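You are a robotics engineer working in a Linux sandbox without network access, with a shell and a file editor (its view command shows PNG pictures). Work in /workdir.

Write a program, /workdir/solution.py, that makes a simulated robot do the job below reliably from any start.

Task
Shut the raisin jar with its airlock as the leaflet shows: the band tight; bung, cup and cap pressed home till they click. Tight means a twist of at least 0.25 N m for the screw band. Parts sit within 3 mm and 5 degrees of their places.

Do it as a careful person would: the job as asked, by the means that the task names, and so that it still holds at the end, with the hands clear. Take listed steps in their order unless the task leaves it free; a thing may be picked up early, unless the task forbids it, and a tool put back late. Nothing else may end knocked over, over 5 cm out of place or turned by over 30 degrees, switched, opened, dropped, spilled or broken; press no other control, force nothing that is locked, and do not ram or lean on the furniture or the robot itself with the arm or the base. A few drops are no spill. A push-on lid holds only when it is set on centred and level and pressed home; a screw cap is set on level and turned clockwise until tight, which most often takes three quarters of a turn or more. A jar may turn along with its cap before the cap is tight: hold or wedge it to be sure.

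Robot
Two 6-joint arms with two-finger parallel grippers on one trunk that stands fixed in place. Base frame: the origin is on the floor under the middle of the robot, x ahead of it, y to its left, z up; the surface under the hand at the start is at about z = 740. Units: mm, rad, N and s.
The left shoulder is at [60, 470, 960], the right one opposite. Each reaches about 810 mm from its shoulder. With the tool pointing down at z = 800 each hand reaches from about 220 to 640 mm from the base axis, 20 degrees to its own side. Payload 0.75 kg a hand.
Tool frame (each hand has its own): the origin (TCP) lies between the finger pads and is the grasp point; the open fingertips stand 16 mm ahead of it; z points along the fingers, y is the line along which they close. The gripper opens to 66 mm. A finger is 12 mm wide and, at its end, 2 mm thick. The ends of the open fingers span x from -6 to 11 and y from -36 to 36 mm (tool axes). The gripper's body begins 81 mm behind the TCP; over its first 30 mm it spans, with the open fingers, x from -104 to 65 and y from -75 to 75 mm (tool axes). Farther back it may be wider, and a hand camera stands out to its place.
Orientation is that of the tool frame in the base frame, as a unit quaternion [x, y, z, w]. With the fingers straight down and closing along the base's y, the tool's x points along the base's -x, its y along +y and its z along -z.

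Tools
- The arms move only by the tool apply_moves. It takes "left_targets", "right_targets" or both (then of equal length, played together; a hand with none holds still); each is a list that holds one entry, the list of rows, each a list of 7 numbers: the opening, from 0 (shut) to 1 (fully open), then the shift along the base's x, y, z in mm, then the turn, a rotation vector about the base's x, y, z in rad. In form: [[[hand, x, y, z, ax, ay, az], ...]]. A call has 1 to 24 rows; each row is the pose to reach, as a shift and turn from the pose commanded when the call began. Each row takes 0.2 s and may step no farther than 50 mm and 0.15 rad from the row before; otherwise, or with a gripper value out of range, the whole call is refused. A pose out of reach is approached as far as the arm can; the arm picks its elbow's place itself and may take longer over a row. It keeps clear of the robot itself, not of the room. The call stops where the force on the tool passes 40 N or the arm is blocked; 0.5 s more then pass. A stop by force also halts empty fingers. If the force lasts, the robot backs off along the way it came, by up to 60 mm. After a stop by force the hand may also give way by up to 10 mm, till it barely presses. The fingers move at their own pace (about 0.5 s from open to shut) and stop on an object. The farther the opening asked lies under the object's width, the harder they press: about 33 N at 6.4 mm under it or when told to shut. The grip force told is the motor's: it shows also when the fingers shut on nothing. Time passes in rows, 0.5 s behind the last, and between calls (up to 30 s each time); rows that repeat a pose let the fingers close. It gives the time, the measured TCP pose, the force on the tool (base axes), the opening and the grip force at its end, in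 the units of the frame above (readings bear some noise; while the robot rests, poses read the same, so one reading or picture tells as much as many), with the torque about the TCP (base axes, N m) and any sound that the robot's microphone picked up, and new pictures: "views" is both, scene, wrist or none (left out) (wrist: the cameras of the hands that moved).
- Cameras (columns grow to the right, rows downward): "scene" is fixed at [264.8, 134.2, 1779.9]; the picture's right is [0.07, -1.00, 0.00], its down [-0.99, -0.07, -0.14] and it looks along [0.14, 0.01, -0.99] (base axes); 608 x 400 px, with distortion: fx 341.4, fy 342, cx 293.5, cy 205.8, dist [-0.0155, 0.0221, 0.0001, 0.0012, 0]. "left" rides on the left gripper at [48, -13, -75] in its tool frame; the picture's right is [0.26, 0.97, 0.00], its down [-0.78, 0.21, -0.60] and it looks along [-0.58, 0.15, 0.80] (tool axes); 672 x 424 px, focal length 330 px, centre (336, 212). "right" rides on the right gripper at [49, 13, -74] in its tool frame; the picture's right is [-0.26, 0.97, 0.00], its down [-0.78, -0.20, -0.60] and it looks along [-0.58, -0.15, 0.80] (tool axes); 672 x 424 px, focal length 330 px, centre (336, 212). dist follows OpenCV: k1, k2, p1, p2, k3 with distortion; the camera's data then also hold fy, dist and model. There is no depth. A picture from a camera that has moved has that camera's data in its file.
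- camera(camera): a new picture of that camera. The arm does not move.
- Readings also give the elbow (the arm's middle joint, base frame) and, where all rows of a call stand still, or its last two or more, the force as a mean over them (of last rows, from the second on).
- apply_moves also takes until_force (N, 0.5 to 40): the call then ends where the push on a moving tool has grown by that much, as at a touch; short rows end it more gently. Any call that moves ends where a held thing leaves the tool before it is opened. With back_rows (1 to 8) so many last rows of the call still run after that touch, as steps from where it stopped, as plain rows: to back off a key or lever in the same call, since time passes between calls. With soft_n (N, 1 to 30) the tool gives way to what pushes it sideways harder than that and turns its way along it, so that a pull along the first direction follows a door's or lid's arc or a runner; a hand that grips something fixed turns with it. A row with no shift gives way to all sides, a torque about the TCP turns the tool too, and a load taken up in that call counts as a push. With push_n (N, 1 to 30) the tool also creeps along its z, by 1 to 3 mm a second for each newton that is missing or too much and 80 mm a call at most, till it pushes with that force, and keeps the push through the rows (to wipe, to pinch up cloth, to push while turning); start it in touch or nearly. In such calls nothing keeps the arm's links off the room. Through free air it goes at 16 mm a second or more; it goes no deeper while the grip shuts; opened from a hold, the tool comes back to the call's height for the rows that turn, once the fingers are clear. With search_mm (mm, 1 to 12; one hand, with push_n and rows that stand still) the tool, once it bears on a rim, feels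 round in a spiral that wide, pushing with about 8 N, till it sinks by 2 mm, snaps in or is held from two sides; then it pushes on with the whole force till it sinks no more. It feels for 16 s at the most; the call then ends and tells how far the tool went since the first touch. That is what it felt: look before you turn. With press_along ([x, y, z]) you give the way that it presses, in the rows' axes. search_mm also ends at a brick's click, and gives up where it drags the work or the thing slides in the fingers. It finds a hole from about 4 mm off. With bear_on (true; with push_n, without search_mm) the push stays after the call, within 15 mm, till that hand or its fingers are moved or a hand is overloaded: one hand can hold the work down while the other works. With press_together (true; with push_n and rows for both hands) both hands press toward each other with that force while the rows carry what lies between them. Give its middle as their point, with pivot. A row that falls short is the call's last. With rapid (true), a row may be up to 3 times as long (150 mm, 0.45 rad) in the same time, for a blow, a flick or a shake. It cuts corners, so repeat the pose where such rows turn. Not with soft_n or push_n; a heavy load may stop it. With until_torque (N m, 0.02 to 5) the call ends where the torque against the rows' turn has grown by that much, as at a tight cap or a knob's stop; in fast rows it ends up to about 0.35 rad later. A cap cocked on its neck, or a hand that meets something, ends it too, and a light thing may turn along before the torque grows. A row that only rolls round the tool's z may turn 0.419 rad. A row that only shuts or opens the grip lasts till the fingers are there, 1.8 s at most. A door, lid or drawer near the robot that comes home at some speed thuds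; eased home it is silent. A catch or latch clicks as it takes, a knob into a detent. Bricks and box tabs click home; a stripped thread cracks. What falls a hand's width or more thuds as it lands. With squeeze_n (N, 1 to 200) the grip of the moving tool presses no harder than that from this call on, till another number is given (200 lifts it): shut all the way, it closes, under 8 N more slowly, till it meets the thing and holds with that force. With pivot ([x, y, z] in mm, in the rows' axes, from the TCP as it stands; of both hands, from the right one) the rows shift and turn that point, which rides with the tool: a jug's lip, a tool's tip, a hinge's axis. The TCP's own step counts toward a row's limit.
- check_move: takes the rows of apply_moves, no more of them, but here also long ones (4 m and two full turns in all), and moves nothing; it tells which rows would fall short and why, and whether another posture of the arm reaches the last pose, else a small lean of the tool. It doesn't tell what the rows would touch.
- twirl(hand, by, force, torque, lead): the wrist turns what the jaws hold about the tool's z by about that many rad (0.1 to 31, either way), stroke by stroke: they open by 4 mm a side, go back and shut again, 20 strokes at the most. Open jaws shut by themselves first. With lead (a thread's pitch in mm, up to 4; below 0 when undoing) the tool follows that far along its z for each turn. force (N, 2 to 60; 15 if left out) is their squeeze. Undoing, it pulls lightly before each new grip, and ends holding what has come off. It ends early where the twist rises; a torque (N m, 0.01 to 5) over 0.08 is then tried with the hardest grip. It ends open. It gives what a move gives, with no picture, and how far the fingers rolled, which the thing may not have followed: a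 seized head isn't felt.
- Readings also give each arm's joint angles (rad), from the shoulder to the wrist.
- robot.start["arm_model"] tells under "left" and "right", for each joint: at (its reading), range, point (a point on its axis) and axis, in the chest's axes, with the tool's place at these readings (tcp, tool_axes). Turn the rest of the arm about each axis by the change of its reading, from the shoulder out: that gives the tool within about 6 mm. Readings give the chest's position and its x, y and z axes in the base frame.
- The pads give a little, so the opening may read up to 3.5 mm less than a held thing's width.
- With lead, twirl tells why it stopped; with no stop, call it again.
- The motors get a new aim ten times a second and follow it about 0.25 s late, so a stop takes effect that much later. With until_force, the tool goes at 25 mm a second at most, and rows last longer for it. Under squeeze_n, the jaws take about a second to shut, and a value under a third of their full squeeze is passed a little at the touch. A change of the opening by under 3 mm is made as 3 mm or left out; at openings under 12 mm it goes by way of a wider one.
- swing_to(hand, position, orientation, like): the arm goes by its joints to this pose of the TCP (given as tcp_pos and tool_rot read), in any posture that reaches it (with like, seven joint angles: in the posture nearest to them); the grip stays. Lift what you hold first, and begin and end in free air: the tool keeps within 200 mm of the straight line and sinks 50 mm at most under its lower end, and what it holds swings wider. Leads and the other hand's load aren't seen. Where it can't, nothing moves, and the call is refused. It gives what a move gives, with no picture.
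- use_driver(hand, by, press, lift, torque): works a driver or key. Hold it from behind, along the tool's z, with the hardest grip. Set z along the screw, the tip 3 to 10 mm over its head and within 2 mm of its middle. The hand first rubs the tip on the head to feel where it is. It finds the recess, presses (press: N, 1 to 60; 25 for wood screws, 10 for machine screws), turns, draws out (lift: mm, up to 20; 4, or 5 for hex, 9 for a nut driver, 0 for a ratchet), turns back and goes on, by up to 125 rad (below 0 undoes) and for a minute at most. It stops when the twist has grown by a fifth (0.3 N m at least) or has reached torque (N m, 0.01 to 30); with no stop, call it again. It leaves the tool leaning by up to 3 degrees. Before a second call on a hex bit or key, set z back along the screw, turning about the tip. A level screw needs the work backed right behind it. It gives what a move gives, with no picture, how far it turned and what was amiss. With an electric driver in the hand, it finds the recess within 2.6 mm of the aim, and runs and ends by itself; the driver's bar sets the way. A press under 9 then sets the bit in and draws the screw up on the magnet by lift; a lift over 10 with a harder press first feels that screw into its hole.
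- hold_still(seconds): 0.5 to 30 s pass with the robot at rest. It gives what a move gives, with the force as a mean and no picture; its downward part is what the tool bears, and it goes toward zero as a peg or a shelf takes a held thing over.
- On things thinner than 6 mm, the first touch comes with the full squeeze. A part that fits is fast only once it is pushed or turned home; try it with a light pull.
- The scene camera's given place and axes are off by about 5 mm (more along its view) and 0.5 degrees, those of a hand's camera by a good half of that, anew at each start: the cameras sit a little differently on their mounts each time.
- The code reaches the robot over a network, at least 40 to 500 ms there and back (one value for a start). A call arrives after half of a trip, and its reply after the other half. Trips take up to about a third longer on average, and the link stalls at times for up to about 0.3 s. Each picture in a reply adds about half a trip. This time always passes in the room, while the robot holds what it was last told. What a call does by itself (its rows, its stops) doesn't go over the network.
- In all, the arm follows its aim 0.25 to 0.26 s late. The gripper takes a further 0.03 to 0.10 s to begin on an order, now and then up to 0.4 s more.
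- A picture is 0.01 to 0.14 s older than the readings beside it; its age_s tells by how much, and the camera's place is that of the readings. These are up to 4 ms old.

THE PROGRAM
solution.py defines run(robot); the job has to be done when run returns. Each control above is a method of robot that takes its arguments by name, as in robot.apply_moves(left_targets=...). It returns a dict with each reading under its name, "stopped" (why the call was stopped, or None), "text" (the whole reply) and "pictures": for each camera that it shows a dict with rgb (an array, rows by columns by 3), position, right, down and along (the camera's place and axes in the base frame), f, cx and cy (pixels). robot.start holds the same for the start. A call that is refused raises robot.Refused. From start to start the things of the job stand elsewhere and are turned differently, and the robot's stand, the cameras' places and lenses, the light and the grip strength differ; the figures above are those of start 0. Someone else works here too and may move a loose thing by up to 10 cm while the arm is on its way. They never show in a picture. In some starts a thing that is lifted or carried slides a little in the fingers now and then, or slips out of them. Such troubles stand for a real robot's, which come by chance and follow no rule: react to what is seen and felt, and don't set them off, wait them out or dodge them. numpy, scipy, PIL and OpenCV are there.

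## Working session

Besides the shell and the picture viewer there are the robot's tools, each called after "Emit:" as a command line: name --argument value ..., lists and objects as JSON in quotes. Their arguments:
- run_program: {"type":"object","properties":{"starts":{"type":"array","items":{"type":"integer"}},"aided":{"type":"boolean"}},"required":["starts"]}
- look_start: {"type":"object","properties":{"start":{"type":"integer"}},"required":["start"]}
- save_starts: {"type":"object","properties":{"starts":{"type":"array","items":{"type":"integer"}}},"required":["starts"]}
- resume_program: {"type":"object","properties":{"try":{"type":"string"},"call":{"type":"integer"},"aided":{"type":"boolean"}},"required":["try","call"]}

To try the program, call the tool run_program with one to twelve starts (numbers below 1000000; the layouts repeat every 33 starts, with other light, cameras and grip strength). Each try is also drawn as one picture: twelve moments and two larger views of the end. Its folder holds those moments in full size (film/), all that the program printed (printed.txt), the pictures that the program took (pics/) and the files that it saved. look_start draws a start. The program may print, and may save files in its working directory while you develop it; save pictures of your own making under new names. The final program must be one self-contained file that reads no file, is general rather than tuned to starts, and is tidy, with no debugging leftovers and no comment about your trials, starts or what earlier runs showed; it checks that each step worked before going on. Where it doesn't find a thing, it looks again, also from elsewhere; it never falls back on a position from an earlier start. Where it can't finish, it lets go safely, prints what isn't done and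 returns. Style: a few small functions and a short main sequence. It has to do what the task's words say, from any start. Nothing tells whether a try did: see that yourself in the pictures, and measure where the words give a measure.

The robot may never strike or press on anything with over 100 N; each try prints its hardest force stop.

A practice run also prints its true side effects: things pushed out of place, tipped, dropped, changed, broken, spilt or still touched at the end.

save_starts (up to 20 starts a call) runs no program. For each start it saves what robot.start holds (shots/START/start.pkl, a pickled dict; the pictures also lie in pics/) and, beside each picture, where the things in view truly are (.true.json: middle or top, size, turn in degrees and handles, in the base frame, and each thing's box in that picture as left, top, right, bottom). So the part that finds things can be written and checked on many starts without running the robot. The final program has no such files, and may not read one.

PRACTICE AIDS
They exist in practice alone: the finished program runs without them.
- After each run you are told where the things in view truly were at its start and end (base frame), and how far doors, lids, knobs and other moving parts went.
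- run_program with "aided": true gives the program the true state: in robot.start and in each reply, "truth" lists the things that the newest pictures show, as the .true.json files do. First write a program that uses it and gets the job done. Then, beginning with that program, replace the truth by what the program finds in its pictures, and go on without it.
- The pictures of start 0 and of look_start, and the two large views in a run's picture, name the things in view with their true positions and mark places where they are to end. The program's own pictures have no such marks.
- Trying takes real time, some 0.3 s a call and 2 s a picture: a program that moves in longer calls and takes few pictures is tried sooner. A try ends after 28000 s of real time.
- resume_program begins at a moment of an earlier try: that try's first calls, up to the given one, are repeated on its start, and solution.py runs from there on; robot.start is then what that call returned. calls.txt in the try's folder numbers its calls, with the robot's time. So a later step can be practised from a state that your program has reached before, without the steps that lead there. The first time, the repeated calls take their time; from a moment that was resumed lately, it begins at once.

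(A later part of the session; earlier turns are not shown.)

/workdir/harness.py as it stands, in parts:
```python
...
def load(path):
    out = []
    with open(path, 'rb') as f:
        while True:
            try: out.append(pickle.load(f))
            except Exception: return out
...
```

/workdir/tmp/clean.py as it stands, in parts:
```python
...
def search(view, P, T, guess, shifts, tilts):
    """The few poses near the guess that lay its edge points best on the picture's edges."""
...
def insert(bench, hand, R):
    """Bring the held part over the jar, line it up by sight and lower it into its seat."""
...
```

```bash
cd /workdir && cat src/f_hand.py && cat tmp/heard.py && cat tmp/capz.py && ls runs | tail -30
```

```text
FINGER = np.array([[7.5, 0, 16], [-2.2, 0, 16], [7.5, 2.6, 16], [-28.9, 7.3, -60], [23.3, 34.2, -60], [23.3, 7.3, -60], [-28.9, 34.2, -60]])


class Hand(Arm):
    """An arm with its camera. `bias` tells how far its six joints sit off their readings, and the table's things off their places."""
    SPREAD = np.array([.01, .008, .012, .03, .025, .03, 10, 10, 3])
    DRIFT = np.r_[.17 * SPREAD[:6], 0, 0, 0]

    def __init__(self, robot, side):
        super().__init__(robot, side)
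        view = View(robot.start['pictures'][side])
        self.mount = self.rot.T @ (view.eye - self.pos), view.axes @ self.rot
        self.askew, self.bias, self.unsure, self.held = np.zeros(3), np.zeros(9), np.diag(self.SPREAD ** 2), None
        self.rest = self.aside(.35, 256)

    def aside(self, angle, reach):
        """A pose high over the table, with the arm turned outward by this angle."""
        return SHOULDER[self.side] + rz(-angle * self.mirror) @ [reach, 0, 80], tool_rot(-angle * self.mirror, .3)

    def levers(self, point, p, R):
        """How the bias shifts and turns a thing at this point in the readings, with the tool at p, R."""
        J = jacobian(self.side, p, R)
        return np.c_[np.r_[J[:3] + np.cross(J[3:].T, point - p).T, J[3:]], np.eye(6, 3)]

    def told(self, p, R):
        """The pose that the tool has to be told for it to be truly at p, R."""
        off = self.levers(p, p, R) @ self.bias
        return p + off[:3], turn(off[3:]) @ R

    def expect(self, pose, way=1):
        """How a thing will show from where the hand is now; or, the other way, where a thing that shows so is on the table."""
        off = way * self.levers(pose.pos, self.pos, self.rot) @ self.bias
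        return Pose(pose.pos + off[:3], turn(off[3:]) @ pose.axis)

    @property
    def up(self):
        return self.expect(Pose(self.pos)).axis

    def learn(self, seen, known, along, off, lean):
        """Correct the bias from how a thing shows, as a Kalman filter. Its point so far along its axis is known to `off`, the axis to `lean`."""
        point = known.pos + along * known.axis
        J = self.levers(point, self.pos, self.rot)[:5]
        error = np.r_[seen.pos + along * seen.axis - point, np.cross(known.axis, seen.axis)[:2]] - J @ self.bias
        self.unsure += np.diag(self.DRIFT ** 2)
        spread = J @ self.unsure @ J.T + np.diag(np.square([off, off, off / 2, lean, lean]))
        gain = self.unsure @ J.T @ np.linalg.inv(spread) / max(1, error @ np.linalg.solve(spread, error) / 12)
        self.bias += gain @ error
        self.unsure -= gain @ J @ self.unsure

    def fingers(self):
        return [((FINGER + [0, self.width / 2, 0]) * [1, s, 1]) @ self.rot.T + self.pos for s in (1, -1)]

    def look(self, fingers=False):
        view = View(self.robot.camera(camera=self.side)['pictures'][self.side])
        self.rot = view.axes.T @ self.mount[1]
        self.pos = view.eye - self.rot @ self.mount[0]
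        view.eye = view.eye + self.rot @ self.askew
        for finger in [] if fingers else self.fingers():
            view.cover(finger)
        return view

    def calibrate(self):
        """See from the fingers' edges how far the camera sits off its given place."""
        view = self.look(fingers=True)
        lines = [(f[a], f[b], t) for f in self.fingers() for a, b, ts in (
            (0, 1, np.linspace(.2, .8, 10)), (1, 3, np.linspace(.03, .675, 30)), (2, 4, np.linspace(.025, .3, 20))) for t in ts]
        P, T = np.array([a + (b - a) * t for a, b, t in lines]), unit([b - a for a, b, t in lines])
        found = align(view, lambda pose: (P + pose.pos - self.pos, T), Pose(self.pos), 6, 1e-5)
        if found.quality > .4:
            self.askew = self.askew + self.rot.T @ (self.pos - found.pos)
        return found.quality > .4

    def local(self, pose):
        return pose._replace(pos=self.rot.T @ (pose.pos - self.pos), axis=self.rot.T @ pose.axis)

    def world(self, pose):
        return pose._replace(pos=self.pos + self.rot @ pose.pos, axis=self.rot @ pose.axis)
import sys,glob,re,collections
C=collections.Counter()
for f in sorted(glob.glob('runs/0[2-5]*/out.txt')):
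    out=[];stage=''
    for l in open(f):
        m=re.search(r'\] (INSERT|PRESS_HOME \w+|PRESS|LET_GO|PICK \w+|SCREW|TRUE_UP \w+)',l)
        if m:
            if m[1].startswith('PICK'): part=m[1][5:]; stage='pick'
            elif m[1].startswith(('PRESS_HOME','TRUE_UP')): stage,part=m[1].split()
            else: stage=m[1]
        m=re.search(r"^\[(\d+)\].*'heard': ([^}]*)",l)
        if m: C[m[2]]+=1; out.append(f"{part}/{stage.lower()}:{m[2].strip(chr(39))}@{m[1]}")
    if any('pop' in o for o in out): print(f[5:-8],' '.join(out))
print(C)
import sys,glob; sys.path.insert(0,'/workdir')
import harness
from vis import NAME
for f in sorted(glob.glob('runs/047*/tape.pkl'))[:12]:
    T=harness.load(f); out=[]
    for i,(n,k,r) in enumerate(T):
        h=str(r.get('heard'))
        if 'snap' in h or 'click' in h: out.append(f'[{i}:{h[:28]}]')
        for t in r.get('truth') or []:
            if t['name']==NAME['cap'] and t['centre'][2]>930 and abs(t['centre'][2]-945)<5: out.append(f"{i}:cap{t['centre'][2]}")
    print(f[5:-9],len(T),' '.join(out))
047_start1015
047_start1021
047_start1054
047_start1087
048_start1016
048_start1017
048_start1018
048_start1019
048_start1020
048_start1022
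048_start1023
048_start1024
048_start1025
048_start1026
048_start1027
048_start1028
049_start1019
050_start1019
051_start1029
051_start1030
051_start1031
051_start1032
051_start1033
051_start1034
051_start1035
051_start1036
051_start1037
051_start1038
051_start1039
051_start1040
```

```bash
cd /workdir && cat src/i_grasp.py
```

```text
Grip = namedtuple('Grip', 'height width opening release squeeze point floor', defaults=(0, 0, 0, 0, (2, 0, 14), None))
GRIPS = {'jar': Grip(111, 53.3, 66, 66, 200), 'weight': Grip(16, 14.6, 40, 24, 20), 'seal': Grip(4.5, 7.6, 24, 15, 15, (2, -22.5, 14)),
         'disc': Grip(15, 24.9, 46, 40, 20), 'band': Grip(10, 60.2, 66, 66, 200, (0, 0, 14)), 'bung': Grip(16, 22.5, 46, 40, 10),
         'cup': Grip(48, 30, 54, 46, 15, (2, 0, 9), -16), 'bell': Grip(24, 18.5, 40, 26, 15), 'cap': Grip(6, 37, 60, 54, 15),
         'block': Grip(13, 47.5, 66, 60, 20)}
BY_RIM = {**GRIPS, 'weight': Grip(5.5, 40.8, 60, 60, 20), 'seal': GRIPS['seal']._replace(width=5.3), 'disc': Grip(7.6, 53, 66, 66, 20),
          'bell': GRIPS['bell']._replace(height=15)}
BY_MOUTH, BY_STEM = GRIPS['cup']._replace(height=66), Grip(10, 10, 26, 26, 15, (2.6, 0, 11), -16)
Grasp = namedtuple('Grasp', 'hand grip rot held')
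SPINS = np.radians(np.arange(0, 360, 15))


def shape_of(bench, name):
    return jar_shape(bench.mounted) if name == 'jar' else part_shape(name)


def grip_point(hand, grip):
    return grip.point * np.array([1, -hand.mirror, 1])


def grip_at(hand, grip, pose, R, up=UP):
    """Where the TCP has to be to grip a part so. Leaning fingers reach farther round a standing part; by a lying one they stay off the table."""
    p = pose.pos + grip.height * pose.axis - R @ grip_point(hand, grip)
    if grip.floor is None:
        lean = R[:, 2] - (R[:, 2] @ pose.axis) * pose.axis
        return p + 7 * lean + 4.5 * np.linalg.norm(lean) * pose.axis
    tips = np.array([(x, y * (grip.opening / 2 + 2.6), 16) for x in (-2.2, 7.5) for y in (-1, 1)]) @ R.T + p
    return p + up * max(0, grip.floor + 3 - ((tips - pose.pos) @ up).min())


def squared(hand, grip, pose):
    """The pose, in the tool's frame, that a part takes when the fingers shut on it."""
    gripped, axis = pose.pos + grip.height * pose.axis, unit(pose.axis * [1, 0, 1])
    gripped[1] = grip_point(hand, grip)[1]
    return Pose(gripped - grip.height * axis, axis)


def hover_at(hand, grip, pose, R):
    """Where the TCP has to be for the camera to have a good view of a part."""
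    return pose.pos + (grip.height - 5) * pose.axis - R @ (grip_point(hand, grip) + [-8, 0, 52])


def tool_turns(name, pose):
    """The grips and turns of the tool that could take a part: (how awkward, grip, turn)."""
    tilts = np.radians([0, 8, 16, 24, 32, 39, 45, 50, 55, -8, -16, -24])
    if fallen(name, pose):
        grip = BY_RIM[name]._replace(release=BY_RIM[name].opening, floor=TABLE - pose.pos[2])
        spins = SPINS if pose.axis[2] < -.95 else heading_of(pose.axis) + np.array([0, np.pi])
        return [(abs(tilt), grip, tool_rot(spin, tilt)) for tilt in (*tilts, -.55, -.68) for spin in spins]
    if name != 'cup':
        return [(6 * abs(tilt) * (1 + (tilt < 0)), GRIPS[name], tool_rot(spin, tilt)) for tilt in tilts for spin in SPINS]
    heading, turns = heading_of(pose.axis), []
    for R in (tool_rot(heading + flip + skew, tilt) for tilt in tilts for flip in (0, np.pi) for skew in (0, -.26, .26)):
        lean, skew = R[:, 2] @ pose.axis, R[:, 1] @ pose.axis
        for roll in np.arange(-6, 7) * .15:
            awkward, rolled = 4 * abs(lean) + 5 * max(0, lean) + 4 * abs(roll) + 10 * abs(skew), turn(roll * pose.axis) @ R
            if abs(roll) < .5:
                turns += [(awkward + 30 * roll ** 2 + extra, grip, rolled) for extra, grip in ((0, GRIPS['cup']), (4, BY_MOUTH))]
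            if lean > -.15:
                turns.append((awkward + 6, BY_STEM, rolled))
    return turns


def failures(bench, hand, R):
    return sum(np.trace(grasp.rot.T @ R) > 2.85 for grasp in bench.tried if grasp.hand is hand)


def grasps(bench, name):
    """The ways to take a part off the table, the easiest first, and those that have failed later. The most daring plan takes it to be nearer."""
    pose, posts, queue = bench.things[name], bench.posts(name), []
    for awkward, grip, R in tool_turns(name, pose):
        for hand in bench.hands:
            if distance(hand.side, pose.pos + grip.height * pose.axis - (HAND + 10) * R[:, 2]) < 630:
                heappush(queue, (awkward + .008 * distance(hand.side, bench.things['jar'].pos), len(queue), Grasp(hand, grip, R, None)))
    while queue:
        cost, i, (hand, grip, R, held) = heappop(queue)
        if held:
            yield Grasp(hand, grip, R, held)
            continue
        p, by = grip_at(hand, grip, pose, R), -10 * (bench.daring > 1) * rz(bearing(hand.side, pose.pos))[:, 0]
        near, failed = posts + [*by[:2], 0, 0], failures(bench, hand, R)
        cost += pose_cost(hand.side, p + by, R, grip.opening, near, least=9 if name == 'cup' and not bench.daring else 3)
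        cost += sum(g.grip == grip for g in bench.tried if g.hand is hand) + (np.inf if failed > 1 and fallen(name, pose) else 2.5 * failed)
        if cost < np.inf and (cost := cost + pose_cost(hand.side, hover_at(hand, grip, pose, R) + by, R, grip.opening, near, 15) / 2) < np.inf:
            heappush(queue, (cost, i, Grasp(hand, grip, R, squared(hand, grip, Pose(R.T @ (pose.pos - p), R.T @ pose.axis)))))


def kinds(grasps):
    """The first grasp of each kind: by one hand, with one grip and one lean."""
    seen = set()
    for grasp in grasps:
        kind = grasp.hand.side, grasp.grip, *grasp.held.axis.round(1)
        if kind not in seen:
            seen.add(kind)
            yield grasp


def best_spin(hand, held, R, target, width, posts, above=30):
    """The tool's best turn about the vertical for bringing the held part to the target, or None."""
    turns = [rz(spin) @ R for spin in SPINS]
    costs = [pose_cost(hand.side, target - R @ held.pos, R, width, posts, above) for R in turns]
    return turns[np.argmin(costs)] if min(costs) < np.inf else None


def may_lie(name, known, upset):
    """The poses in which a part may lie at its known place. If it has been upset, a flat one may also lean on another."""
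    tilt, heading = tilt_of(known.axis), heading_of(known.axis)
    ways = [(tilt, heading)]
    if name == 'cup':
        ways = [(tilt, heading + flip + off) for flip in (0, np.pi) for off in (-.2, 0, .2)]
    elif upset:
        ways += [(np.radians(tilt), heading) for tilt in RESTS[name] for heading in (SPINS if tilt % 180 else [0])]
        ways += [(tilt, heading) for tilt, every in ((.18, 4), (.37, 2)) for heading in SPINS[::every] if name in FLAT]
    return [touching(name, centre(name, known), *way) for way in ways]


def right_way(view, name, pose):
    """The pose of the cap or the bell, whose ends look alike, but that the open one shows dark within its rim."""
    _, radius, low, high = PARTS[name].tubes[0]
    facing, turned = pose.axis @ unit(view.eye - pose.pos), Pose(pose.pos + (low + high) * pose.axis, -pose.axis, pose.quality)
    rim, inside = (view.at(view.log, view.project(ring(pose, radius - wall, high if facing > 0 else low))) for wall in (1.5, 5.5))
    return turned if abs(facing) > .2 and (np.median(rim - inside) > .15) == (facing > 0) else pose


def sight(bench, hand, name):
    """The part's pose as the hand's camera sees it near its known place."""
    view, known, shape = bench.look(hand), bench.things[name], shape_of(bench, name)
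    for off, upset in ((13, 13, 6), name in bench.upset or len(bench.tried) > 2), ((22, 22, 11), False), ((16, 16, 7), bench.stirred_at(name)):
        guesses = may_lie(name, known, upset)
        poses = [fit(view, shape, hand.expect(guess), off, [.055 if name in FLAT else .03] * 2 + [.06]) for guess in guesses]
        odds = [1 if guess.axis @ known.axis > (.9 if name == 'cup' else .99) else .85 for guess in guesses]
        pose = poses[np.argmax([(pose.quality - .05) * len(outline(view, shape, pose)[0]) for pose in poses] * np.array(odds))]
        if pose.quality > .3:
            break
    if pose.quality < .22 or pose.axis @ known.axis < .9 and not shows(view, name, pose):
        bench.misses[name].append(centre(name, known))
        bench.things[name], bench.lost = known._replace(quality=1), {name} if len(bench.misses[name]) > 1 else set()
        raise Setback(f'the {name} is not where it seemed to be')
    if name in ('bell', 'cap'):
        pose = right_way(view, name, pose)
    true = hand.expect(pose, -1)
    if (lies := resting(name, centre(name, true), true.axis)).axis @ known.axis < .9:
        bench.things[name] = lies._replace(quality=2)
        raise Setback(f'the {name} lies another way')
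    stands = true.axis[2] > .985 and name not in bench.upset
    hand.learn(pose, known, middle(name), 4 if stands else 10, .008 if stands and name in FLAT else .5)
    return pose


def check(hand, name, shape, pose, off):
    """See a thing again that was seen a moment ago."""
    pose = fit(hand.look(), shape, pose, off, .02)
    if pose.quality < .16:
        raise Setback(f'the {name} is no longer there')
    return pose


def reach_for(bench, hand, name, grip, pose, R, back):
    """Bring the open fingers round the part from so far back, and give its pose as last seen."""
    shape = shape_of(bench, name)
    for _ in range(3):
        hand.settle(grip_at(hand, grip, pose, R, hand.up) + back, R, 1.2, 2)
        pose = check(hand, name, shape, pose, 4)
        error = grip_at(hand, grip, pose, hand.rot, hand.up) - hand.pos
        if np.linalg.norm(np.cross(error, unit(back))) < 1.8:
            break
    left = hand.advance(error, 6)
    if left > 2.5 and hand.advance(left * unit(error) + 3 * hand.up, 6) > 2.5:
        raise Setback(f'the fingers met something by the {name}')
    return check(hand, name, shape, pose, 1.5)


def holds(hand, grip):
    return abs(hand.width - grip.width) < (5.2 if grip is BY_STEM else 4)


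def shut_on(hand, name, grip):
    hand.jaws(0, squeeze_n=grip.squeeze)
    if not holds(hand, grip):
        hand.jaws(grip.opening)
        raise Setback(f'the fingers missed the {name}')


def take(bench, name, grasp, pose, R, back):
    hand, grip = grasp.hand, grasp.grip
    pose = hand.local(reach_for(bench, hand, name, grip, pose, R, back))
    shut_on(hand, name, grip)
    hand.held, hand.grasp = (name, squared(hand, grip, pose)), grasp


def pick(bench, name, grasp):
    """Take hold of a part that is on the table."""
    hand, grip, known = grasp.hand, grasp.grip, bench.things[name]
    hand.jaws(grip.opening)
    over, R = raised(hand.side, *hand.told(hover_at(hand, grip, known, grasp.rot), grasp.rot), most=.16)
    travel(hand, over, R, bench.posts())
    hand.settle(over, R, 3, 1)
    bench.tried.append(grasp)
    pose = sight(bench, hand, name)
    level = between(UP, hand.up)
    axis = pose.axis if grip.floor is not None or pose.axis @ hand.up < .985 else hand.up
    R = between(level @ known.axis, axis) @ level @ grasp.rot
    R = raised(hand.side, grip_at(hand, grip, pose, R, hand.up), R, most=.16)[1]
    take(bench, name, grasp, pose, R, axis * (24 if name == 'band' else 13) if grip.floor is None else -26 * R[:, 2])


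def lower(hand, depth):
    """Go straight down by so much, or till the hand meets something. Gives whether it did."""
    return hand.advance(-hand.up * depth) > 0


def let_go(hand):
    hand.jaws(hand.grasp.grip.release)
    hand.held = None
    hand.shift(hand.up * 60)


def carry(bench, hand, p, R):
    """Lift the held part and take the tool to this pose."""
    name = hand.held[0]
    hand.shift(hand.up * 45)
    travel(hand, p, R, bench.posts(name))
    hand.settle(p, R, 3, 1)
    if not holds(hand, hand.grasp.grip):
        raise Setback(f'the {name} slipped out of the fingers')


def handy_places(bench, name, site):
    """Free places for a part, clear of the jar's way to its site and in easy reach from there, the handiest first."""
    places, side = table_grid((200, 640), (-400, 400), 20), min(SHOULDER, key=lambda side: distance(side, site))
    radius, way = PARTS[name].radius, np.linalg.norm(places - centre(name, bench.things[name]), axis=1)
    room, lane = bench.room(places, [name]) - radius, from_line(places, bench.things['jar'].pos, site) - radius
    cost = way + 4 * np.maximum(distance(side, places) - 550, 0) + 10 * np.maximum(35 - room, 0) + 5 * np.maximum(115 - lane, 0)
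    if fallen(name, bench.things[name]):
        cost += 10 * np.maximum(70 - room, 0) + 5 * np.maximum(400 - places[:, 0], 0)
    good = (room > 15) & (lane > 75) & (way > 50) & (distance(side, places) > 280)
    return places[good][np.argsort(cost[good])]


def landing(bench, name, grasp, places, tilt):
    """The first of the places where a part held so can be put down with this tilt: (the tool's turn, the part's position) or None."""
    lean = np.arctan2(grasp.held.axis[0], -grasp.held.axis[2])
    lean, posts = np.copysign(tilt, lean) - lean, bench.posts(name)
    held = Pose(grasp.held.pos + middle(name) * grasp.held.axis)
    for place in places[distance(grasp.hand.side, places) < 580 + 200 * abs(np.sin(lean))][:40 * (-.75 < lean < 1)]:
        pose = touching(name, place, tilt, 0)
        place = pose.pos + middle(name) * pose.axis
        R = best_spin(grasp.hand, held, tool_rot(0, lean), place, grasp.grip.release, posts)
        if R is not None:
            return R, place - middle(name) * R @ grasp.held.axis


def put_down(bench, hand, R, target):
    """Set the held part on the table, with the tool turned so."""
    name, held = hand.held
    pose = Pose(target, R @ held.axis)
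    carry(bench, hand, *hand.told(target + 25 * UP - R @ held.pos, R))
    lower(hand, 50)
    bench.things[name] = resting(name, centre(name, pose), pose.axis)._replace(quality=2)
    let_go(hand)


def slide(bench, name, grasp, place):
    """Move a thing to a place without turning it."""
    hand, way = grasp.hand, place - bench.things[name].pos
    pick(bench, name, grasp)
    for by in hand.up * 38, between(UP, hand.up) @ way, hand.up * -15:
        hand.shift(by, 8)
    lower(hand, 50)
    bench.things[name] = Pose(place)
    let_go(hand)


def hold_for(bench, name, place, holds):
    """The first of these grasps by which a thing can be slid to the place, or None."""
    return next((g for g in holds if pose_cost(g.hand.side, place - g.rot @ g.held.pos, g.rot, JAWS, bench.posts(name)) < np.inf), None)


def make_way(bench, name, site):
    """Move what keeps the hands from a part, or else plan more daringly. The block may only go a little way, and only once."""
    for other in set(bench.loose()) - {name, 'jar', 'block'}:
        if any(grasps(bench.supposing(bench.mounted, **{other: np.zeros(3)}), name)) and any(grasps(bench, other)):
            return set_aside(bench, other, site)
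    places, holds = bench.things['block'].pos + circle(38, n=8), list(kinds(grasps(bench, 'block')))
    places = [] if bench.nudged else [place for place in places[bench.room(places, ['block']) > 32] if hold_for(bench, 'block', place, holds)]
    gains = [len(list(grasps(bench.supposing(bench.mounted, block=place), name))) for place in places]
    if any(gains):
        place = places[np.argmax(gains)]
        slide(bench, 'block', hold_for(bench, 'block', place, holds), place)
        bench.nudged = True
    elif bench.daring < 2:
        bench.daring += 1
        set_aside(bench, name, site)
    else:
        bench.things[name] = bench.things[name]._replace(quality=min(1, bench.things[name].quality))
        raise Setback(f'the {name} cannot be reached')


def set_aside(bench, name, site):
    """Move a part to a handy place. One that has fallen over is turned upright, or as far that way as can be in one go."""
    places, holds, tilts = handy_places(bench, name, site), grasps(bench, name), [tilt_of(bench.things[name].axis)]
    if not any(grasps(bench, name)):
        return make_way(bench, name, site)
    if fallen(name, bench.things[name]):
        tilts = [tilt for tilt in (0, .25, .5, .8, 1.05, 1.3, 1.42, 1.57) if tilt < tilts[0] - .8] + tilts
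        holds = sorted(holds, key=lambda grasp: grasp.held.axis[0] < 0)
    for tilt in tilts:
        for grasp in kinds(holds):
            if way := landing(bench, name, grasp, places, tilt):
                pick(bench, name, grasp)
                return put_down(bench, grasp.hand, *way)
    raise Setback(f'there is no place for the {name}')
```

```bash
cd /workdir && cat > tmp/heard2.py <<'E'
import sys,glob,collections; sys.path.insert(0,'/workdir')
import harness
C=collections.Counter()
fs=sorted(glob.glob('runs/04*/tape.pkl'))
print(len(fs))
for f in fs:
    T=harness.load(f)
    for i,(n,k,r) in enumerate(T):
        if r.get('heard'): C[n,repr(r['heard'])]+=1
for k,v in C.most_common(): print(v,k)
E
python3 tmp/heard2.py; python3 tmp/heard.py | cut -c1-330; cat tmp/ends.py
```

```text
32
76 ('apply_moves', "'snap'")
7 ('apply_moves', "'pop'")
026_start42 bung/press:snap@396 cup/press:snap@493 cap/insert:snap@564 cap/press:pop@584 cap/press:snap@585
026_start49 bung/press:snap@523 cup/press:snap@587 cap/insert:snap@694 cap/press:pop@719
026_start54 bung/press:snap@464 cup/press:snap@522 cap/press:snap, pop@622 cap/press:snap@623
032_start47 bung/press:snap@429 cup/press:snap@495 cap/insert:snap@600 cap/press:pop@626 cap/press:snap@627
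032_start65 bung/press:snap@460 cup/press:snap@525 cap/press_home:snap@675 cap/press:pop@678 cap/press:snap@679
035_start67 bung/press:snap@489 cup/press:snap@559 cap/insert:snap@683 cap/press:pop@704 cap/press:snap@705
035_start75 bung/press:snap@372 cup/press:snap@430 cap/press:snap@532 cap/press:pop@533
035_start89 bung/press:snap@494 cup/press:snap@672 cap/insert:snap@756 cap/press:pop@777 cap/press:snap@778
035_start92 bung/press:snap@368 cup/press:snap@487 cap/press:snap, pop@641 cap/press:snap@642
041_start202 bung/press:snap@469 cup/press:snap@567 cap/insert:snap@681 cap/press:pop@705 cap/press:snap@706
041_start221 bung/press:snap@438 cup/press:snap@533 cap/insert:snap@605 cap/press:pop@626 cap/press:snap@627
042_start114 bung/press:snap@470 cup/press:snap@549 cap/press_home:snap@639 cap/press:pop@643 cap/press:snap@644
042_start273 bung/press:snap@474 cup/press:snap@572 cap/press_home:snap@694 cap/press:pop@698 cap/press:snap@699
047_start1006 bung/press:snap@544 cup/press:snap@617 cap/press_home:snap@749 cap/press:pop@752 cap/press:snap@753
047_start1011 bung/press:snap@428 cup/press:snap@490 cap/press_home:snap@583 cap/press:pop@585 cap/press:snap@586
047_start1012 bung/press:snap@465 cup/press:snap@536 cap/press_home:snap@629 cap/press:pop@631 cap/press:snap@632
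Counter({"'snap'": 200, "'thud'": 42, "'pop'": 14, "'snap, pop'": 2, '\'snap\', \'stopped in row 3 (left hand)\': "the force on the tool changed by as much as was asked; the commanded pose now lies on the row\'s line, as far along as the tool got"': 1, "'thud', 'stopped in row 6 (right hand)': 'the held thing left the tool; the 
import glob,re,collections,numpy as np
O=collections.defaultdict(list); N=collections.Counter()
for f in sorted(glob.glob('runs/0[2-5]*/out.txt')):
    if f<'runs/025': continue
    s=open(f).read(); e=s.strip().split('\n')[-1]
    P={m[0]:tuple(map(float,m[1:])) for m in re.findall(r'<(\w+) (-?\d+),(-?\d+) z(\d+)-(\d+) yaw-?\d+ tilt(\d+)>',e)}
    if 'cap' not in P or P['cap'][2]<930 or 'PRELOAD' in s: continue
    h=' '.join(re.findall(r"'heard': '(.*?)'",s)); N[h.count('snap')-h.count('pop')]+=1
    for n in ('weight','bell','disc','bung','cup','cap'):
        O[n].append((round(float(np.hypot(P[n][0]-P['jar'][0],P[n][1]-P['jar'][1])),1),P[n][2],P[n][4],f[5:-8]))
print(N)
for n,v in O.items(): print(n,len(v),'off',dict(sorted(collections.Counter(round(x[0]) for x in v).items())),'z',dict(collections.Counter(x[1] for x in v)),'tilt',dict(collections.Counter(x[2] for x in v)),[x[3] for x in v if x[0]>2.9])
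```

```bash
cd /workdir && for r in "026_start49 712 730" "035_start75 522 540" "047_start1006 742 760" "026_start54 612 630" "047_start1011 578 592"; do set -- $r; echo == $1; awk -v a=$2 -v b=$3 '{n=substr($1,2,length($1)-2)+0; if(n>=a&&n<=b) print}' runs/$1/out.txt | grep -v settle | cut -c1-210; done
```

```text
== 026_start49
[712]   fit cap r4 [344.2  54.7 937.6] d [-0.1 -0.4  0.1] ax [-4.1  0.4] q0.70 <cap 342,60 z938-950 yaw118 tilt0>
[714]   ADV reach_for by [ 0.6 -0.7 -6.3] left 0.0 at [344.   52.6 969.2]
[715]   fit cap r1.5 [344.   54.8 937.5] d [-0.2  0.1 -0.1] ax [-4.1  0.4] q0.66 <cap 342,60 z938-950 yaw118 tilt0>
[718]   ADV lower by [  0.8  -0.1 -14. ] left 10.0 at [344.7  52.3 965. ]
[718] PRESS
[719]   follow/press t1121.2 [344.6  53.5 964.7] aim [345.9  56.8 955.8] F [-1.6, 1.2, 13.2] T [0.01, -0.01, 0.11] w18.2 q5 0.05   {'heard': 'pop'}
[720]   follow/press t1122.6 [344.6  53.4 964.6] aim [345.1  58.6 947.4] F [-2.0, 0.2, 18.6] T [0.03, 0.14, 0.05] w18.1 q5 0.05   
[721]   follow/press t1124.0 [344.5  53.6 964.5] aim [344.3  60.5 939.3] F [-2.3, 1.8, 25.4] T [-0.06, 0.1, 0.1] w18.1 q5 0.05   
[722]   follow/press t1126.2 [343.5  55.5 965.9] aim [346.5  54.2 975.3] F [-3.3, 3.7, 0.1] T [0.04, 0.05, 0.07] w18.2 q5 0.05   
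[722] press -> True
[726] END <weight 341,60 z832-855 yaw-96 tilt0> <seal 342,50 z852-861 yaw-46 tilt0> <disc 342,60 z855-876 yaw-2 tilt0> <band 341,60 z846-867 yaw152 tilt0> <bung 342,60 z868-887 yaw-114 tilt0> <bell 341,62 z914-
== 035_start75
[523]   fit jar r14 [ 429.6 -157.   859.6] d [-2.5  1.7  0.8] ax [-1.4 -1.3] q0.43 <jar 427,-162 z740-858 yaw34 tilt0>
[523]   fit cap r2 [ 427.6 -158.8  940.1] d [ 0.  -0.   0.1] ax [-1.7 -1.3] q0.70 <cap 427,-162 z939-951 yaw-91 tilt0>
[523]   shows cap True [-0.8299999833106995, 0.8299999833106995, 0.11999999731779099] like0.84
[523]   DOWN cap tilt 0.7 q0.70 z199.3 <cap 427,-162 z939-951 yaw-91 tilt0> <jar 427,-162 z740-858 yaw34 tilt0>
[524]   jaws/press_home t1016.0 [ 429.  -161.5  996.2] aim [ 428.2 -159.2 1002. ] F [2.5, 1.4, 2.8] T [-0.08, 0.02, 0.04] w17.9 q5 0.09 {'squeeze_n': 200}  
[526]   fit cap r4 [ 427.3 -159.   940.3] d [-0.3 -0.2  0.2] ax [-1.9 -1.3] q0.66 <cap 427,-162 z939-951 yaw-91 tilt0>
[527]   ADV reach_for by [-0.1 -0.5 -5.2] left 0.0 at [ 427.1 -158.   972.5]
[528]   fit cap r1.5 [ 426.8 -159.2  940.2] d [-0.4 -0.2 -0.1] ax [-2.1 -1.4] q0.67 <cap 427,-162 z939-951 yaw-91 tilt0>
[531]   ADV lower by [  0.3   0.1 -14. ] left 9.6 at [ 428.  -157.1  968. ]
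[531] PRESS
[532]   follow/press t1026.7 [ 427.6 -157.2  967.2] aim [ 424.9 -158.3  959.6] F [3.6, 2.3, 12.8] T [-0.04, 0.08, 0.0] w17.9 q5 0.10   {'heard': 'snap'}
[533]   follow/press t1028.4 [ 425.4 -158.5  968.4] aim [ 426.8 -156.5  978.1] F [-0.6, 0.0, 1.3] T [-0.02, 0.06, 0.01] w17.9 q5 0.10   {'heard': 'pop'}
[533] press -> True
[536] END <weight 428,-161 z832-855 yaw-68 tilt0> <seal 435,-158 z852-862 yaw-100 tilt0> <disc 427,-162 z855-876 yaw-101 tilt0> <band 427,-162 z846-867 yaw-59 tilt0> <bung 427,-162 z868-887 yaw65 tilt0> <bell 4
== 047_start1006
[742]   jaws/press_home t1129.0 [303.3 -61.7 997.6] aim [ 301.7  -61.  1004.7] F [2.9, 4.3, 2.8] T [-0.03, 0.04, 0.05] w17.8 q5 0.05 {'squeeze_n': 200}  
[745]   fit cap r4 [304.  -60.  943.9] d [ 1.2 -0.8 -0.3] ax [ 2.8 -3.7] q0.66 <cap 311,-63 z939-951 yaw128 tilt0>
[746]   ADV reach_for by [ 0.9 -0.8 -6.6] left 0.0 at [306.1 -59.5 975.7]
[747]   fit cap r1.5 [304.5 -60.4 943.6] d [ 0.5 -0.5 -0.3] ax [ 2.7 -3.8] q0.68 <cap 311,-63 z939-951 yaw128 tilt0>
[749]   follow/shift t1135.9 [306.1 -59.  969.2] aim [303.9 -57.8 969.7] F [3.4, 2.6, 10.8] T [-0.24, 0.02, 0.04] w17.8 q5 0.03   {'heard': 'snap'}
[751]   ADV lower by [ -1.1   1.2 -18.9] left 12.8 at [305.8 -59.5 969.4]
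[751] PRESS
[752]   follow/press t1139.0 [305.6 -59.7 969.1] aim [301.3 -60.1 961.1] F [1.2, -1.9, 12.6] T [-0.06, -0.09, 0.14] w17.8 q5 0.04   {'heard': 'pop'}
[753]   follow/press t1140.4 [305.7 -59.4 969. ] aim [299.7 -61.4 953.4] F [4.7, 4.4, 20.5] T [-0.31, -0.06, 0.11] w17.8 q5 0.04   {'heard': 'snap'}
[754]   follow/press t1141.8 [305.4 -59.5 968.5] aim [298.1 -62.8 945.9] F [1.0, -1.7, 22.6] T [-0.24, -0.21, -0.02] w17.8 q5 0.04   
[755]   follow/press t1143.8 [303.6 -61.  969.6] aim [304.  -58.6 979.2] F [-2.7, -4.4, -1.5] T [0.04, -0.08, 0.0] w17.8 q5 0.04   
[755] press -> True
[759] END <weight 312,-63 z832-855 yaw-78 tilt0> <seal 311,-64 z852-861 yaw-67 tilt0> <disc 311,-64 z855-876 yaw8 tilt0> <band 311,-64 z846-867 yaw-132 tilt0> <bung 311,-64 z866-885 yaw131 tilt0> <bell 309,-62 
== 026_start54
[613]   fit cap r15 [ 487.6 -173.4  942.3] d [-9.4  1.   4.7] ax [-0.9  2.3] q0.28 <cap 486,-169 z937-960 yaw-79 tilt14>
[613]   fit cap r12 [ 489.  -170.5  937.7] d [-8.   3.9  0.2] ax [-6.5 -1.3] q0.30 <cap 486,-169 z937-960 yaw-79 tilt14>
[613]   DOWN cap tilt 7.0 q0.30 z198.7 <cap 486,-169 z937-960 yaw-79 tilt14> <jar 487,-170 z740-858 yaw-130 tilt0>
[615]   fit cap r4 [ 487.8 -172.9  938.2] d [-1.2 -2.4  0.5] ax [-6.6 -1.4] q0.33 <cap 486,-169 z937-960 yaw-79 tilt14>
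[617]   fit cap r4 [ 488.  -173.1  938. ] d [ 0.2 -0.2 -0.1] ax [-6.5 -1.3] q0.31 <cap 486,-169 z937-960 yaw-79 tilt14>
[618]   ADV reach_for by [-0.6 -0.9 -6.9] left 0.0 at [ 487.1 -171.4  966.6]
[619]   fit cap r1.5 [ 488.4 -173.8  938.3] d [ 0.3 -0.7  0.3] ax [-6.6 -1.3] q0.28 <cap 487,-170 z939-951 yaw-78 tilt0>
[621]   ADV lower by [  0.1  -0.5 -14. ] left 13.4 at [ 486.7 -171.5  966.4]
[621] PRESS
[622]   follow/press t1007.8 [ 486.  -171.7  965.5] aim [ 484.6 -171.3  959.7] F [-6.5, -5.2, 9.2] T [0.05, -0.09, 0.04] w18.3 q5 0.04   {'heard': 'snap, pop'}
[623]   follow/press t1009.1 [ 485.8 -171.6  966. ] aim [ 486.2 -169.2  979.4] F [-1.8, -1.8, -0.4] T [-0.03, 0.09, 0.03] w18.3 q5 0.04   {'heard': 'snap'}
[623] press -> True
[626] END <weight 487,-170 z832-855 yaw174 tilt0> <seal 495,-156 z852-861 yaw42 tilt0> <disc 487,-170 z855-876 yaw122 tilt0> <band 487,-170 z846-867 yaw-33 tilt0> <bung 487,-170 z867-886 yaw-116 tilt0> <bell 48
== 047_start1011
[579]   fit cap r4 [ 480.9 -185.   938.2] d [-0.   0.8 -0.1] ax [-0.4  1.8] q0.61 <cap 480,-182 z939-951 yaw-169 tilt0>
[580]   ADV reach_for by [ 1.3  0.3 -6.7] left 0.0 at [ 483.4 -182.5  969.4]
[581]   fit cap r1.5 [ 481.1 -184.9  938.3] d [0.2 0.1 0.2] ax [-0.6  1.7] q0.63 <cap 480,-182 z939-951 yaw-169 tilt0>
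[583]   follow/shift t994.0 [ 483.9 -182.3  965.5] aim [ 482.3 -180.9  965.2] F [7.0, 3.3, 11.2] T [-0.1, 0.13, 0.13] w17.7 q5 0.02   {'heard': 'snap'}
[584]   ADV lower by [ -0.1  -0.7 -19. ] left 15.0 at [ 483.5 -182.6  965.6]
[584] PRESS
[585]   follow/press t996.8 [ 483.  -182.8  965.6] aim [ 480.4 -182.6  955.9] F [-2.4, -2.9, 13.2] T [0.01, -0.07, 0.04] w17.7 q5 0.02   {'heard': 'pop'}
[586]   follow/press t998.3 [ 483.3 -182.7  965.6] aim [ 479.1 -183.8  947.7] F [0.5, -0.1, 21.1] T [-0.08, -0.01, 0.04] w17.7 q5 0.02   {'heard': 'snap'}
[587]   follow/press t999.8 [ 483.4 -182.8  965.6] aim [ 477.7 -185.   939.6] F [2.7, 1.3, 25.4] T [-0.09, 0.01, 0.01] w17.7 q5 0.02   
[588]   follow/press t1002.0 [ 482.  -183.7  965.8] aim [ 482.4 -180.5  976.1] F [-6.7, -5.1, -1.0] T [0.06, -0.06, 0.08] w17.7 q5 0.02   
[588] press -> True
[591] END <weight 481,-182 z832-855 yaw-170 tilt0> <seal 494,-157 z852-861 yaw49 tilt0> <disc 480,-182 z855-876 yaw75 tilt0> <band 481,-181 z846-867 yaw-44 tilt0> <bung 480,-182 z866-885 yaw-115 tilt0> <bell 47
```

```bash
cd /workdir && python3 tmp/ends.py | cut -c1-400
```

```text
Counter({3: 47, 2: 3})
weight 50 off {0: 3, 1: 27, 2: 19, 3: 1} z {832.0: 50} tilt {0.0: 50} []
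bell 50 off {0: 1, 1: 22, 2: 17, 3: 10} z {913.0: 47, 914.0: 1, 912.0: 2} tilt {0.0: 50} ['026_start54', '030_start58', '032_start43', '035_start64', '042_start239', '042_start72', '047_start1011']
disc 50 off {0: 18, 1: 32} z {855.0: 50} tilt {0.0: 50} []
bung 50 off {0: 20, 1: 30} z {867.0: 30, 866.0: 18, 868.0: 2} tilt {0.0: 50} []
cup 50 off {0: 20, 1: 30} z {871.0: 48, 872.0: 2} tilt {0.0: 50} []
cap 50 off {0: 20, 1: 30} z {938.0: 45, 939.0: 5} tilt {0.0: 50} []
```

```bash
cd /workdir && cat > tmp/bell.py <<'E'
import glob,re,numpy as np
def tr(l,n):
    m=re.search(r'<%s (-?\d+),(-?\d+) z(\d+)'%n,l); return m and np.array([float(m[1]),float(m[2]),float(m[3])])
for f in sorted(glob.glob('runs/0[3-5]*/out.txt')):
    L=open(f).read().strip().split('\n'); e=L[-1]
    if 'PRELOAD' in ''.join(L) or tr(e,'cap') is None or tr(e,'cap')[2]<930: continue
    both=[l for l in L if 'BOTH bell' in l]; down=[l for l in L if 'DOWN bell' in l]
    if not both or not down: continue
    g=lambda l:re.search(r'rel (\[.*?\]) true (\[.*?\])',l).groups()
    i=L.index(down[-1]); fj=[l for l in L[:i] if 'fit jar' in l][-1]; fb=[l for l in L[:i] if 'fit bell' in l][-1]
    v=lambda l,k:np.array(re.search(k+r' \[(.*?)\]',l)[1].split(),float)
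    print(f[5:-8].ljust(14),'above',g(both[-2])[0].ljust(20),'in',g(both[-1])[0].ljust(20),g(both[-1])[1].ljust(17),'down seen',v(fb,' d')[:2],'true',(tr(down[-1],'bell')-tr(down[-1],'jar'))[:2],'end',(tr(e,'bell')-tr(e,'cup'))[:2])
E
python3 tmp/bell.py | cut -c1-170; python3 - <<'E'
import json,glob
f=sorted(glob.glob('/workdir/shots/0/pics/*scene*.true.json'))[0]
d=json.load(open(f))
for t in (d if isinstance(d,list) else d.get('things',d)): print(str(t)[:330])
E
```

```text
030_start41    above [  0.2  -0.4 230.3]  in [  0.    0.7 203.7]  [  0.   0. 204.]  down seen [ 0.5 -0. ] true [0. 0.] end [ 0. -1.]
030_start56    above [ -0.3   0.2 229.9]  in [ -0.7   0.4 203.9]  [ -2.  -1. 205.]  down seen [-1.3 -0.2] true [-2. -1.] end [-2.  0.]
030_start57    above [ -0.2  -0.3 231. ]  in [  1.1  -0.3 206.1]  [  1.  -1. 205.]  down seen [ 0.5 -0.2] true [ 1. -1.] end [ 0. -1.]
030_start58    above [ -0.5   0.2 229.6]  in [ -1.2   0.7 202.7]  [ -1.   2. 203.]  down seen [-1.5  1. ] true [-1.  2.] end [-2.  2.]
030_start59    above [  0.1  -0.6 230.2]  in [  0.3   0.4 203.7]  [  1.   0. 202.]  down seen [ 0.7 -0. ] true [ 1. -1.] end [ 2. -2.]
030_start60    above [  0.1  -0.4 227.3]  in [ -0.1   0.7 203.1]  [  0.   1. 204.]  down seen [-1.1  1.2] true [0. 1.] end [-1.  1.]
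030_start62    above [  0.3  -0.9 229.4]  in [  0.8   1.1 202. ]  [  0.   1. 203.]  down seen [-0.4  0.6] true [0. 0.] end [1. 2.]
030_start63    above [ -1.4   0.2 228.5]  in [ -0.7   0.8 203.1]  [  1.   2. 205.]  down seen [1.1 1.9] true [1. 2.] end [1. 2.]
030_start65    above [  0.6  -0.2 229.8]  in [  0.9  -0.1 203.7]  [  0.   1. 205.]  down seen [-0.9  0.6] true [-1.  1.] end [-1.  1.]
032_start43    above [  1.   -0.2 231.6]  in [ -0.8  -1.4 203.5]  [ -1.  -1. 203.]  down seen [-2.2  0.6] true [-3.  1.] end [1. 3.]
032_start47    above [ -0.6   0.5 229.8]  in [ -2.1   1.  202.6]  [ -2.   1. 203.]  down seen [-1.5  0.2] true [-1.  1.] end [-2.  1.]
032_start62    above [ -0.4  -0.7 228. ]  in [  1.1   0.4 204.5]  [  1.   1. 206.]  down seen [0.4 1.3] true [1. 1.] end [1. 1.]
032_start65    above [ -0.1  -0.5 229.6]  in [  0.6  -0.3 203.3]  [  0.  -1. 204.]  down seen [-0.3 -0.2] true [ 0. -1.] end [0. 0.]
035_start64    above [  0.2   1.  228.5]  in [  0.7   0.8 204.9]  [  0.   0. 206.]  down seen [-0.4 -2.3] true [-1. -3.] end [ 0. -2.]
035_start67    above [ -0.1  -0.5 229.9]  in [  0.7   1.1 203.8]  [  2.   1. 204.]  down seen [1.1 1.7] true [2. 1.] end [0. 2.]
035_start75    above [  0.5  -0.2 230.4]  in [  1.4   1.2 201.1]  [  0.   1. 202.]  down seen [-0.2  0.9] true [0. 1.] end [0. 1.]
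035_start84    above [ -0.    0.1 229.2]  in [  0.5   0.6 207.6]  [  1.   1. 208.]  down seen [-1.6 -0.9] true [-1. -1.] end [-2. -1.]
035_start89    above [ -0.1  -0.8 227.9]  in [  1.5  -0.4 206.1]  [  3.   0. 206.]  down seen [1.1 0.9] true [2. 1.] end [2. 1.]
035_start92    above [ -0.4  -0.1 227.7]  in [ -0.2   1.3 202. ]  [  0.   2. 204.]  down seen [-0.5  1.5] true [-1.  2.] end [1. 1.]
041_start202   above [  0.3   0.4 229.7]  in [  1.4   2.2 204.4]  [  2.   2. 204.]  down seen [1.2 2.3] true [2. 2.] end [1. 1.]
041_start221   above [ -0.4  -0.3 228.1]  in [ -0.1   0.8 203.2]  [ -1.   3. 205.]  down seen [-0.4 -1. ] true [ 0. -1.] end [ 0. -1.]
041_start266   above [  0.4  -0.3 230.2]  in [  0.4   0.4 204.5]  [  0.   1. 205.]  down seen [-0.6  1.1] true [0. 2.] end [0. 1.]
041_start61    above [ -0.2  -0.1 228.5]  in [  0.5  -0.2 204.9]  [  0.   0. 202.]  down seen [-0.1 -0.2] true [-1.  0.] end [ 0. -1.]
042_start114   above [  0.4   0.4 229.4]  in [ -0.5   0.8 203.4]  [ -1.   1. 204.]  down seen [-0.2  0.5] true [-1.  1.] end [-1.  0.]
042_start239   above [  0.4   0.5 229.5]  in [  0.2   1.8 204. ]  [  0.   2. 205.]  down seen [-0.5  2.5] true [-1.  3.] end [-1.  3.]
042_start273   above [  0.4  -0.2 230.2]  in [  0.5   0.7 203.6]  [  2.   1. 203.]  down seen [0.8 1.1] true [2. 1.] end [1. 1.]
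042_start72    above [  0.8   0.4 230. ]  in [  1.7   2.  206.2]  [  2.   2. 206.]  down seen [-1.7 -1.6] true [-1. -3.] end [-1. -2.]
047_start1005  above [  0.3   0.6 230.1]  in [ -0.8   2.5 203.9]  [  1.   3. 203.]  down seen [-0.5  2.3] true [1. 3.] end [-1.  1.]
047_start1006  above [  0.4  -0.6 228.4]  in [ -2.1   1.  203.6]  [ -2.   2. 203.]  down seen [-1.6  1. ] true [-2.  2.] end [-2.  2.]
047_start1007  above [ -0.2  -0.  231.1]  in [  0.8   0.9 204.3]  [  1.   0. 203.]  down seen [0.4 1.8] true [0. 1.] end [1. 2.]
047_start1010  above [  0.2  -0.3 227.8]  in [  1.7  -0.3 203.7]  [  2.  -1. 206.]  down seen [ 0.5 -1.3] true [ 1. -2.] end [ 1. -1.]
047_start1011  above [  0.1   0.7 230.1]  in [ -1.1   0.2 204.8]  [ -3.  -1. 206.]  down seen [-1.6 -0.2] true [-3. -1.] end [-2.  0.]
047_start1012  above [ -0.7  -0.4 228.9]  in [ -0.8   1.7 203.5]  [ -2.   0. 203.]  down seen [-2.4 -0.7] true [-2. -1.] end [-2. -1.]
047_start1013  above [  0.3  -0.  228.7]  in [  0.1   0.4 202.1]  [  0.  -1. 204.]  down seen [-0.3 -1.7] true [ 0. -2.] end [-1. -2.]
047_start1014  above [  0.2   0.4 229.5]  in [  1.7   0.2 204.5]  [  2.   0. 205.]  down seen [0.1 0.5] true [1. 0.] end [1. 0.]
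047_start1015  above [ -0.    0.8 227.2]  in [ -0.1   0.5 203.4]  [ -1.   0. 204.]  down seen [-0.1  0.7] true [-1.  0.] end [-1.  0.]
047_start1021  above [  0.3   0.7 230.6]  in [ -0.2   0.7 203.7]  [ -1.   0. 205.]  down seen [-1.5  0.8] true [-2.  0.] end [-1.  1.]
047_start1054  above [ -0.3   0.3 230. ]  in [  0.8   0.5 203.9]  [  0.   0. 205.]  down seen [-1.1  0.4] true [-1.  0.] end [-1.  1.]
047_start1087  above [ -0.6   0.6 227.4]  in [  0.8   0.4 203.7]  [  1.   0. 205.]  down seen [-0.2  0.6] true [1. 0.] end [1. 0.]
{'name': 'raisin jar', 'centre': [509.0, 94.0, 799.0], 'size': [80.0, 80.0, 118.0], 'yaw': 101.0, 'tilt': 0, 'foot_top_z': [740.0, 858.0], 'box': [303, 155, 331, 187]}
{'name': 'stoneware weight', 'centre': [362.0, 124.0, 752.0], 'size': [42.0, 42.0, 24.0], 'yaw': -160.0, 'tilt': 0, 'foot_top_z': [740.0, 763.0], 'box': [295, 214, 309, 228]}
{'name': 'jar seal', 'centre': [485.0, 224.0, 745.0], 'size': [54.0, 54.0, 10.0], 'yaw': 19.0, 'tilt': 0, 'foot_top_z': [740.0, 749.0], 'box': [264, 170, 282, 187]}
{'name': 'lid disc', 'centre': [282.0, 154.0, 750.0], 'size': [54.0, 54.0, 21.0], 'yaw': -154.0, 'tilt': 0, 'foot_top_z': [740.0, 761.0], 'box': [281, 238, 299, 255]}
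{'name': 'airlock bell', 'centre': [602.0, 130.0, 755.0], 'size': [20.0, 20.0, 30.0], 'yaw': 21.0, 'tilt': 0, 'foot_top_z': [740.0, 770.0], 'box': [303, 140, 309, 148]}
{'name': 'screw band', 'centre': [438.0, -36.0, 750.0], 'size': [62.0, 62.0, 21.0], 'yaw': -87.0, 'tilt': 0, 'foot_top_z': [740.0, 761.0], 'box': [345, 190, 367, 211]}
{'name': 'bored bung', 'centre': [283.0, 54.0, 749.0], 'size': [26.0, 25.0, 19.0], 'yaw': -125.0, 'tilt': 0, 'foot_top_z': [740.0, 759.0], 'box': [319, 244, 328, 253]}
{'name': 'airlock cup', 'centre': [618.0, -35.0, 756.0], 'size': [32.0, 32.0, 76.0], 'yaw': -40.0, 'tilt': 90, 'foot_top_z': [740.0, 772.0], 'box': [348, 134, 369, 155]}
{'name': 'vent cap', 'centre': [349.0, 0.0, 746.0], 'size': [39.0, 39.0, 12.0], 'yaw': 78.0, 'tilt': 0, 'foot_top_z': [740.0, 752.0], 'box': [336, 222, 349, 235]}
{'name': 'airlock block', 'centre': [540.0, -70.0, 750.0], 'size': [48.0, 48.0, 20.0], 'yaw': -90.0, 'tilt': 0, 'foot_top_z': [740.0, 760.0], 'box': [360, 160, 377, 177]}
{'name': 'dried starter pack', 'centre': [335.0, 375.0, 748.0], 'size': [70.0, 45.0, 17.0], 'yaw': -4.0, 'tilt': 0, 'foot_top_z': [740.0, 757.0], 'box': [222, 219, 228, 236]}
{'name': 'salt pack', 'centre': [445.0, 375.0, 748.0], 'size': [65.0, 40.0, 17.0], 'yaw': 5.0, 'tilt': 0, 'foot_top_z': [740.0, 757.0]}
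{'name': 'malt tin', 'centre': [545.0, 380.0, 748.0], 'size': [46.0, 46.0, 17.0], 'yaw': -90.0, 'tilt': 0, 'foot_top_z': [740.0, 757.0], 'box': [217, 148, 225, 164]}
{'name': 'brown mailer right inner wall', 'centre': [401.0, 479.0, 741.0], 'handles': [[401.0, 457.0, 741.0]], 'moves': 'turns', 'axis': [-1.0, 0.0, 0.0], 'pivot': [401.0, 509.0, 741.0], 'now': -0.0, 'shut_open': [90.0, 0.0], 'box': [177, 183, 200, 215]}
{'name': 'brown mailer right wall top', 'centre': [401.0, 512.0, 741.0], 'moves': 'turns', 'axis': [-1.0, 0.0, 0.0], 'pivot': [401.0, 516.0, 741.0], 'now': -0.0, 'shut_open': [90.0, 0.0], 'box': [175, 183, 181, 214]}
```

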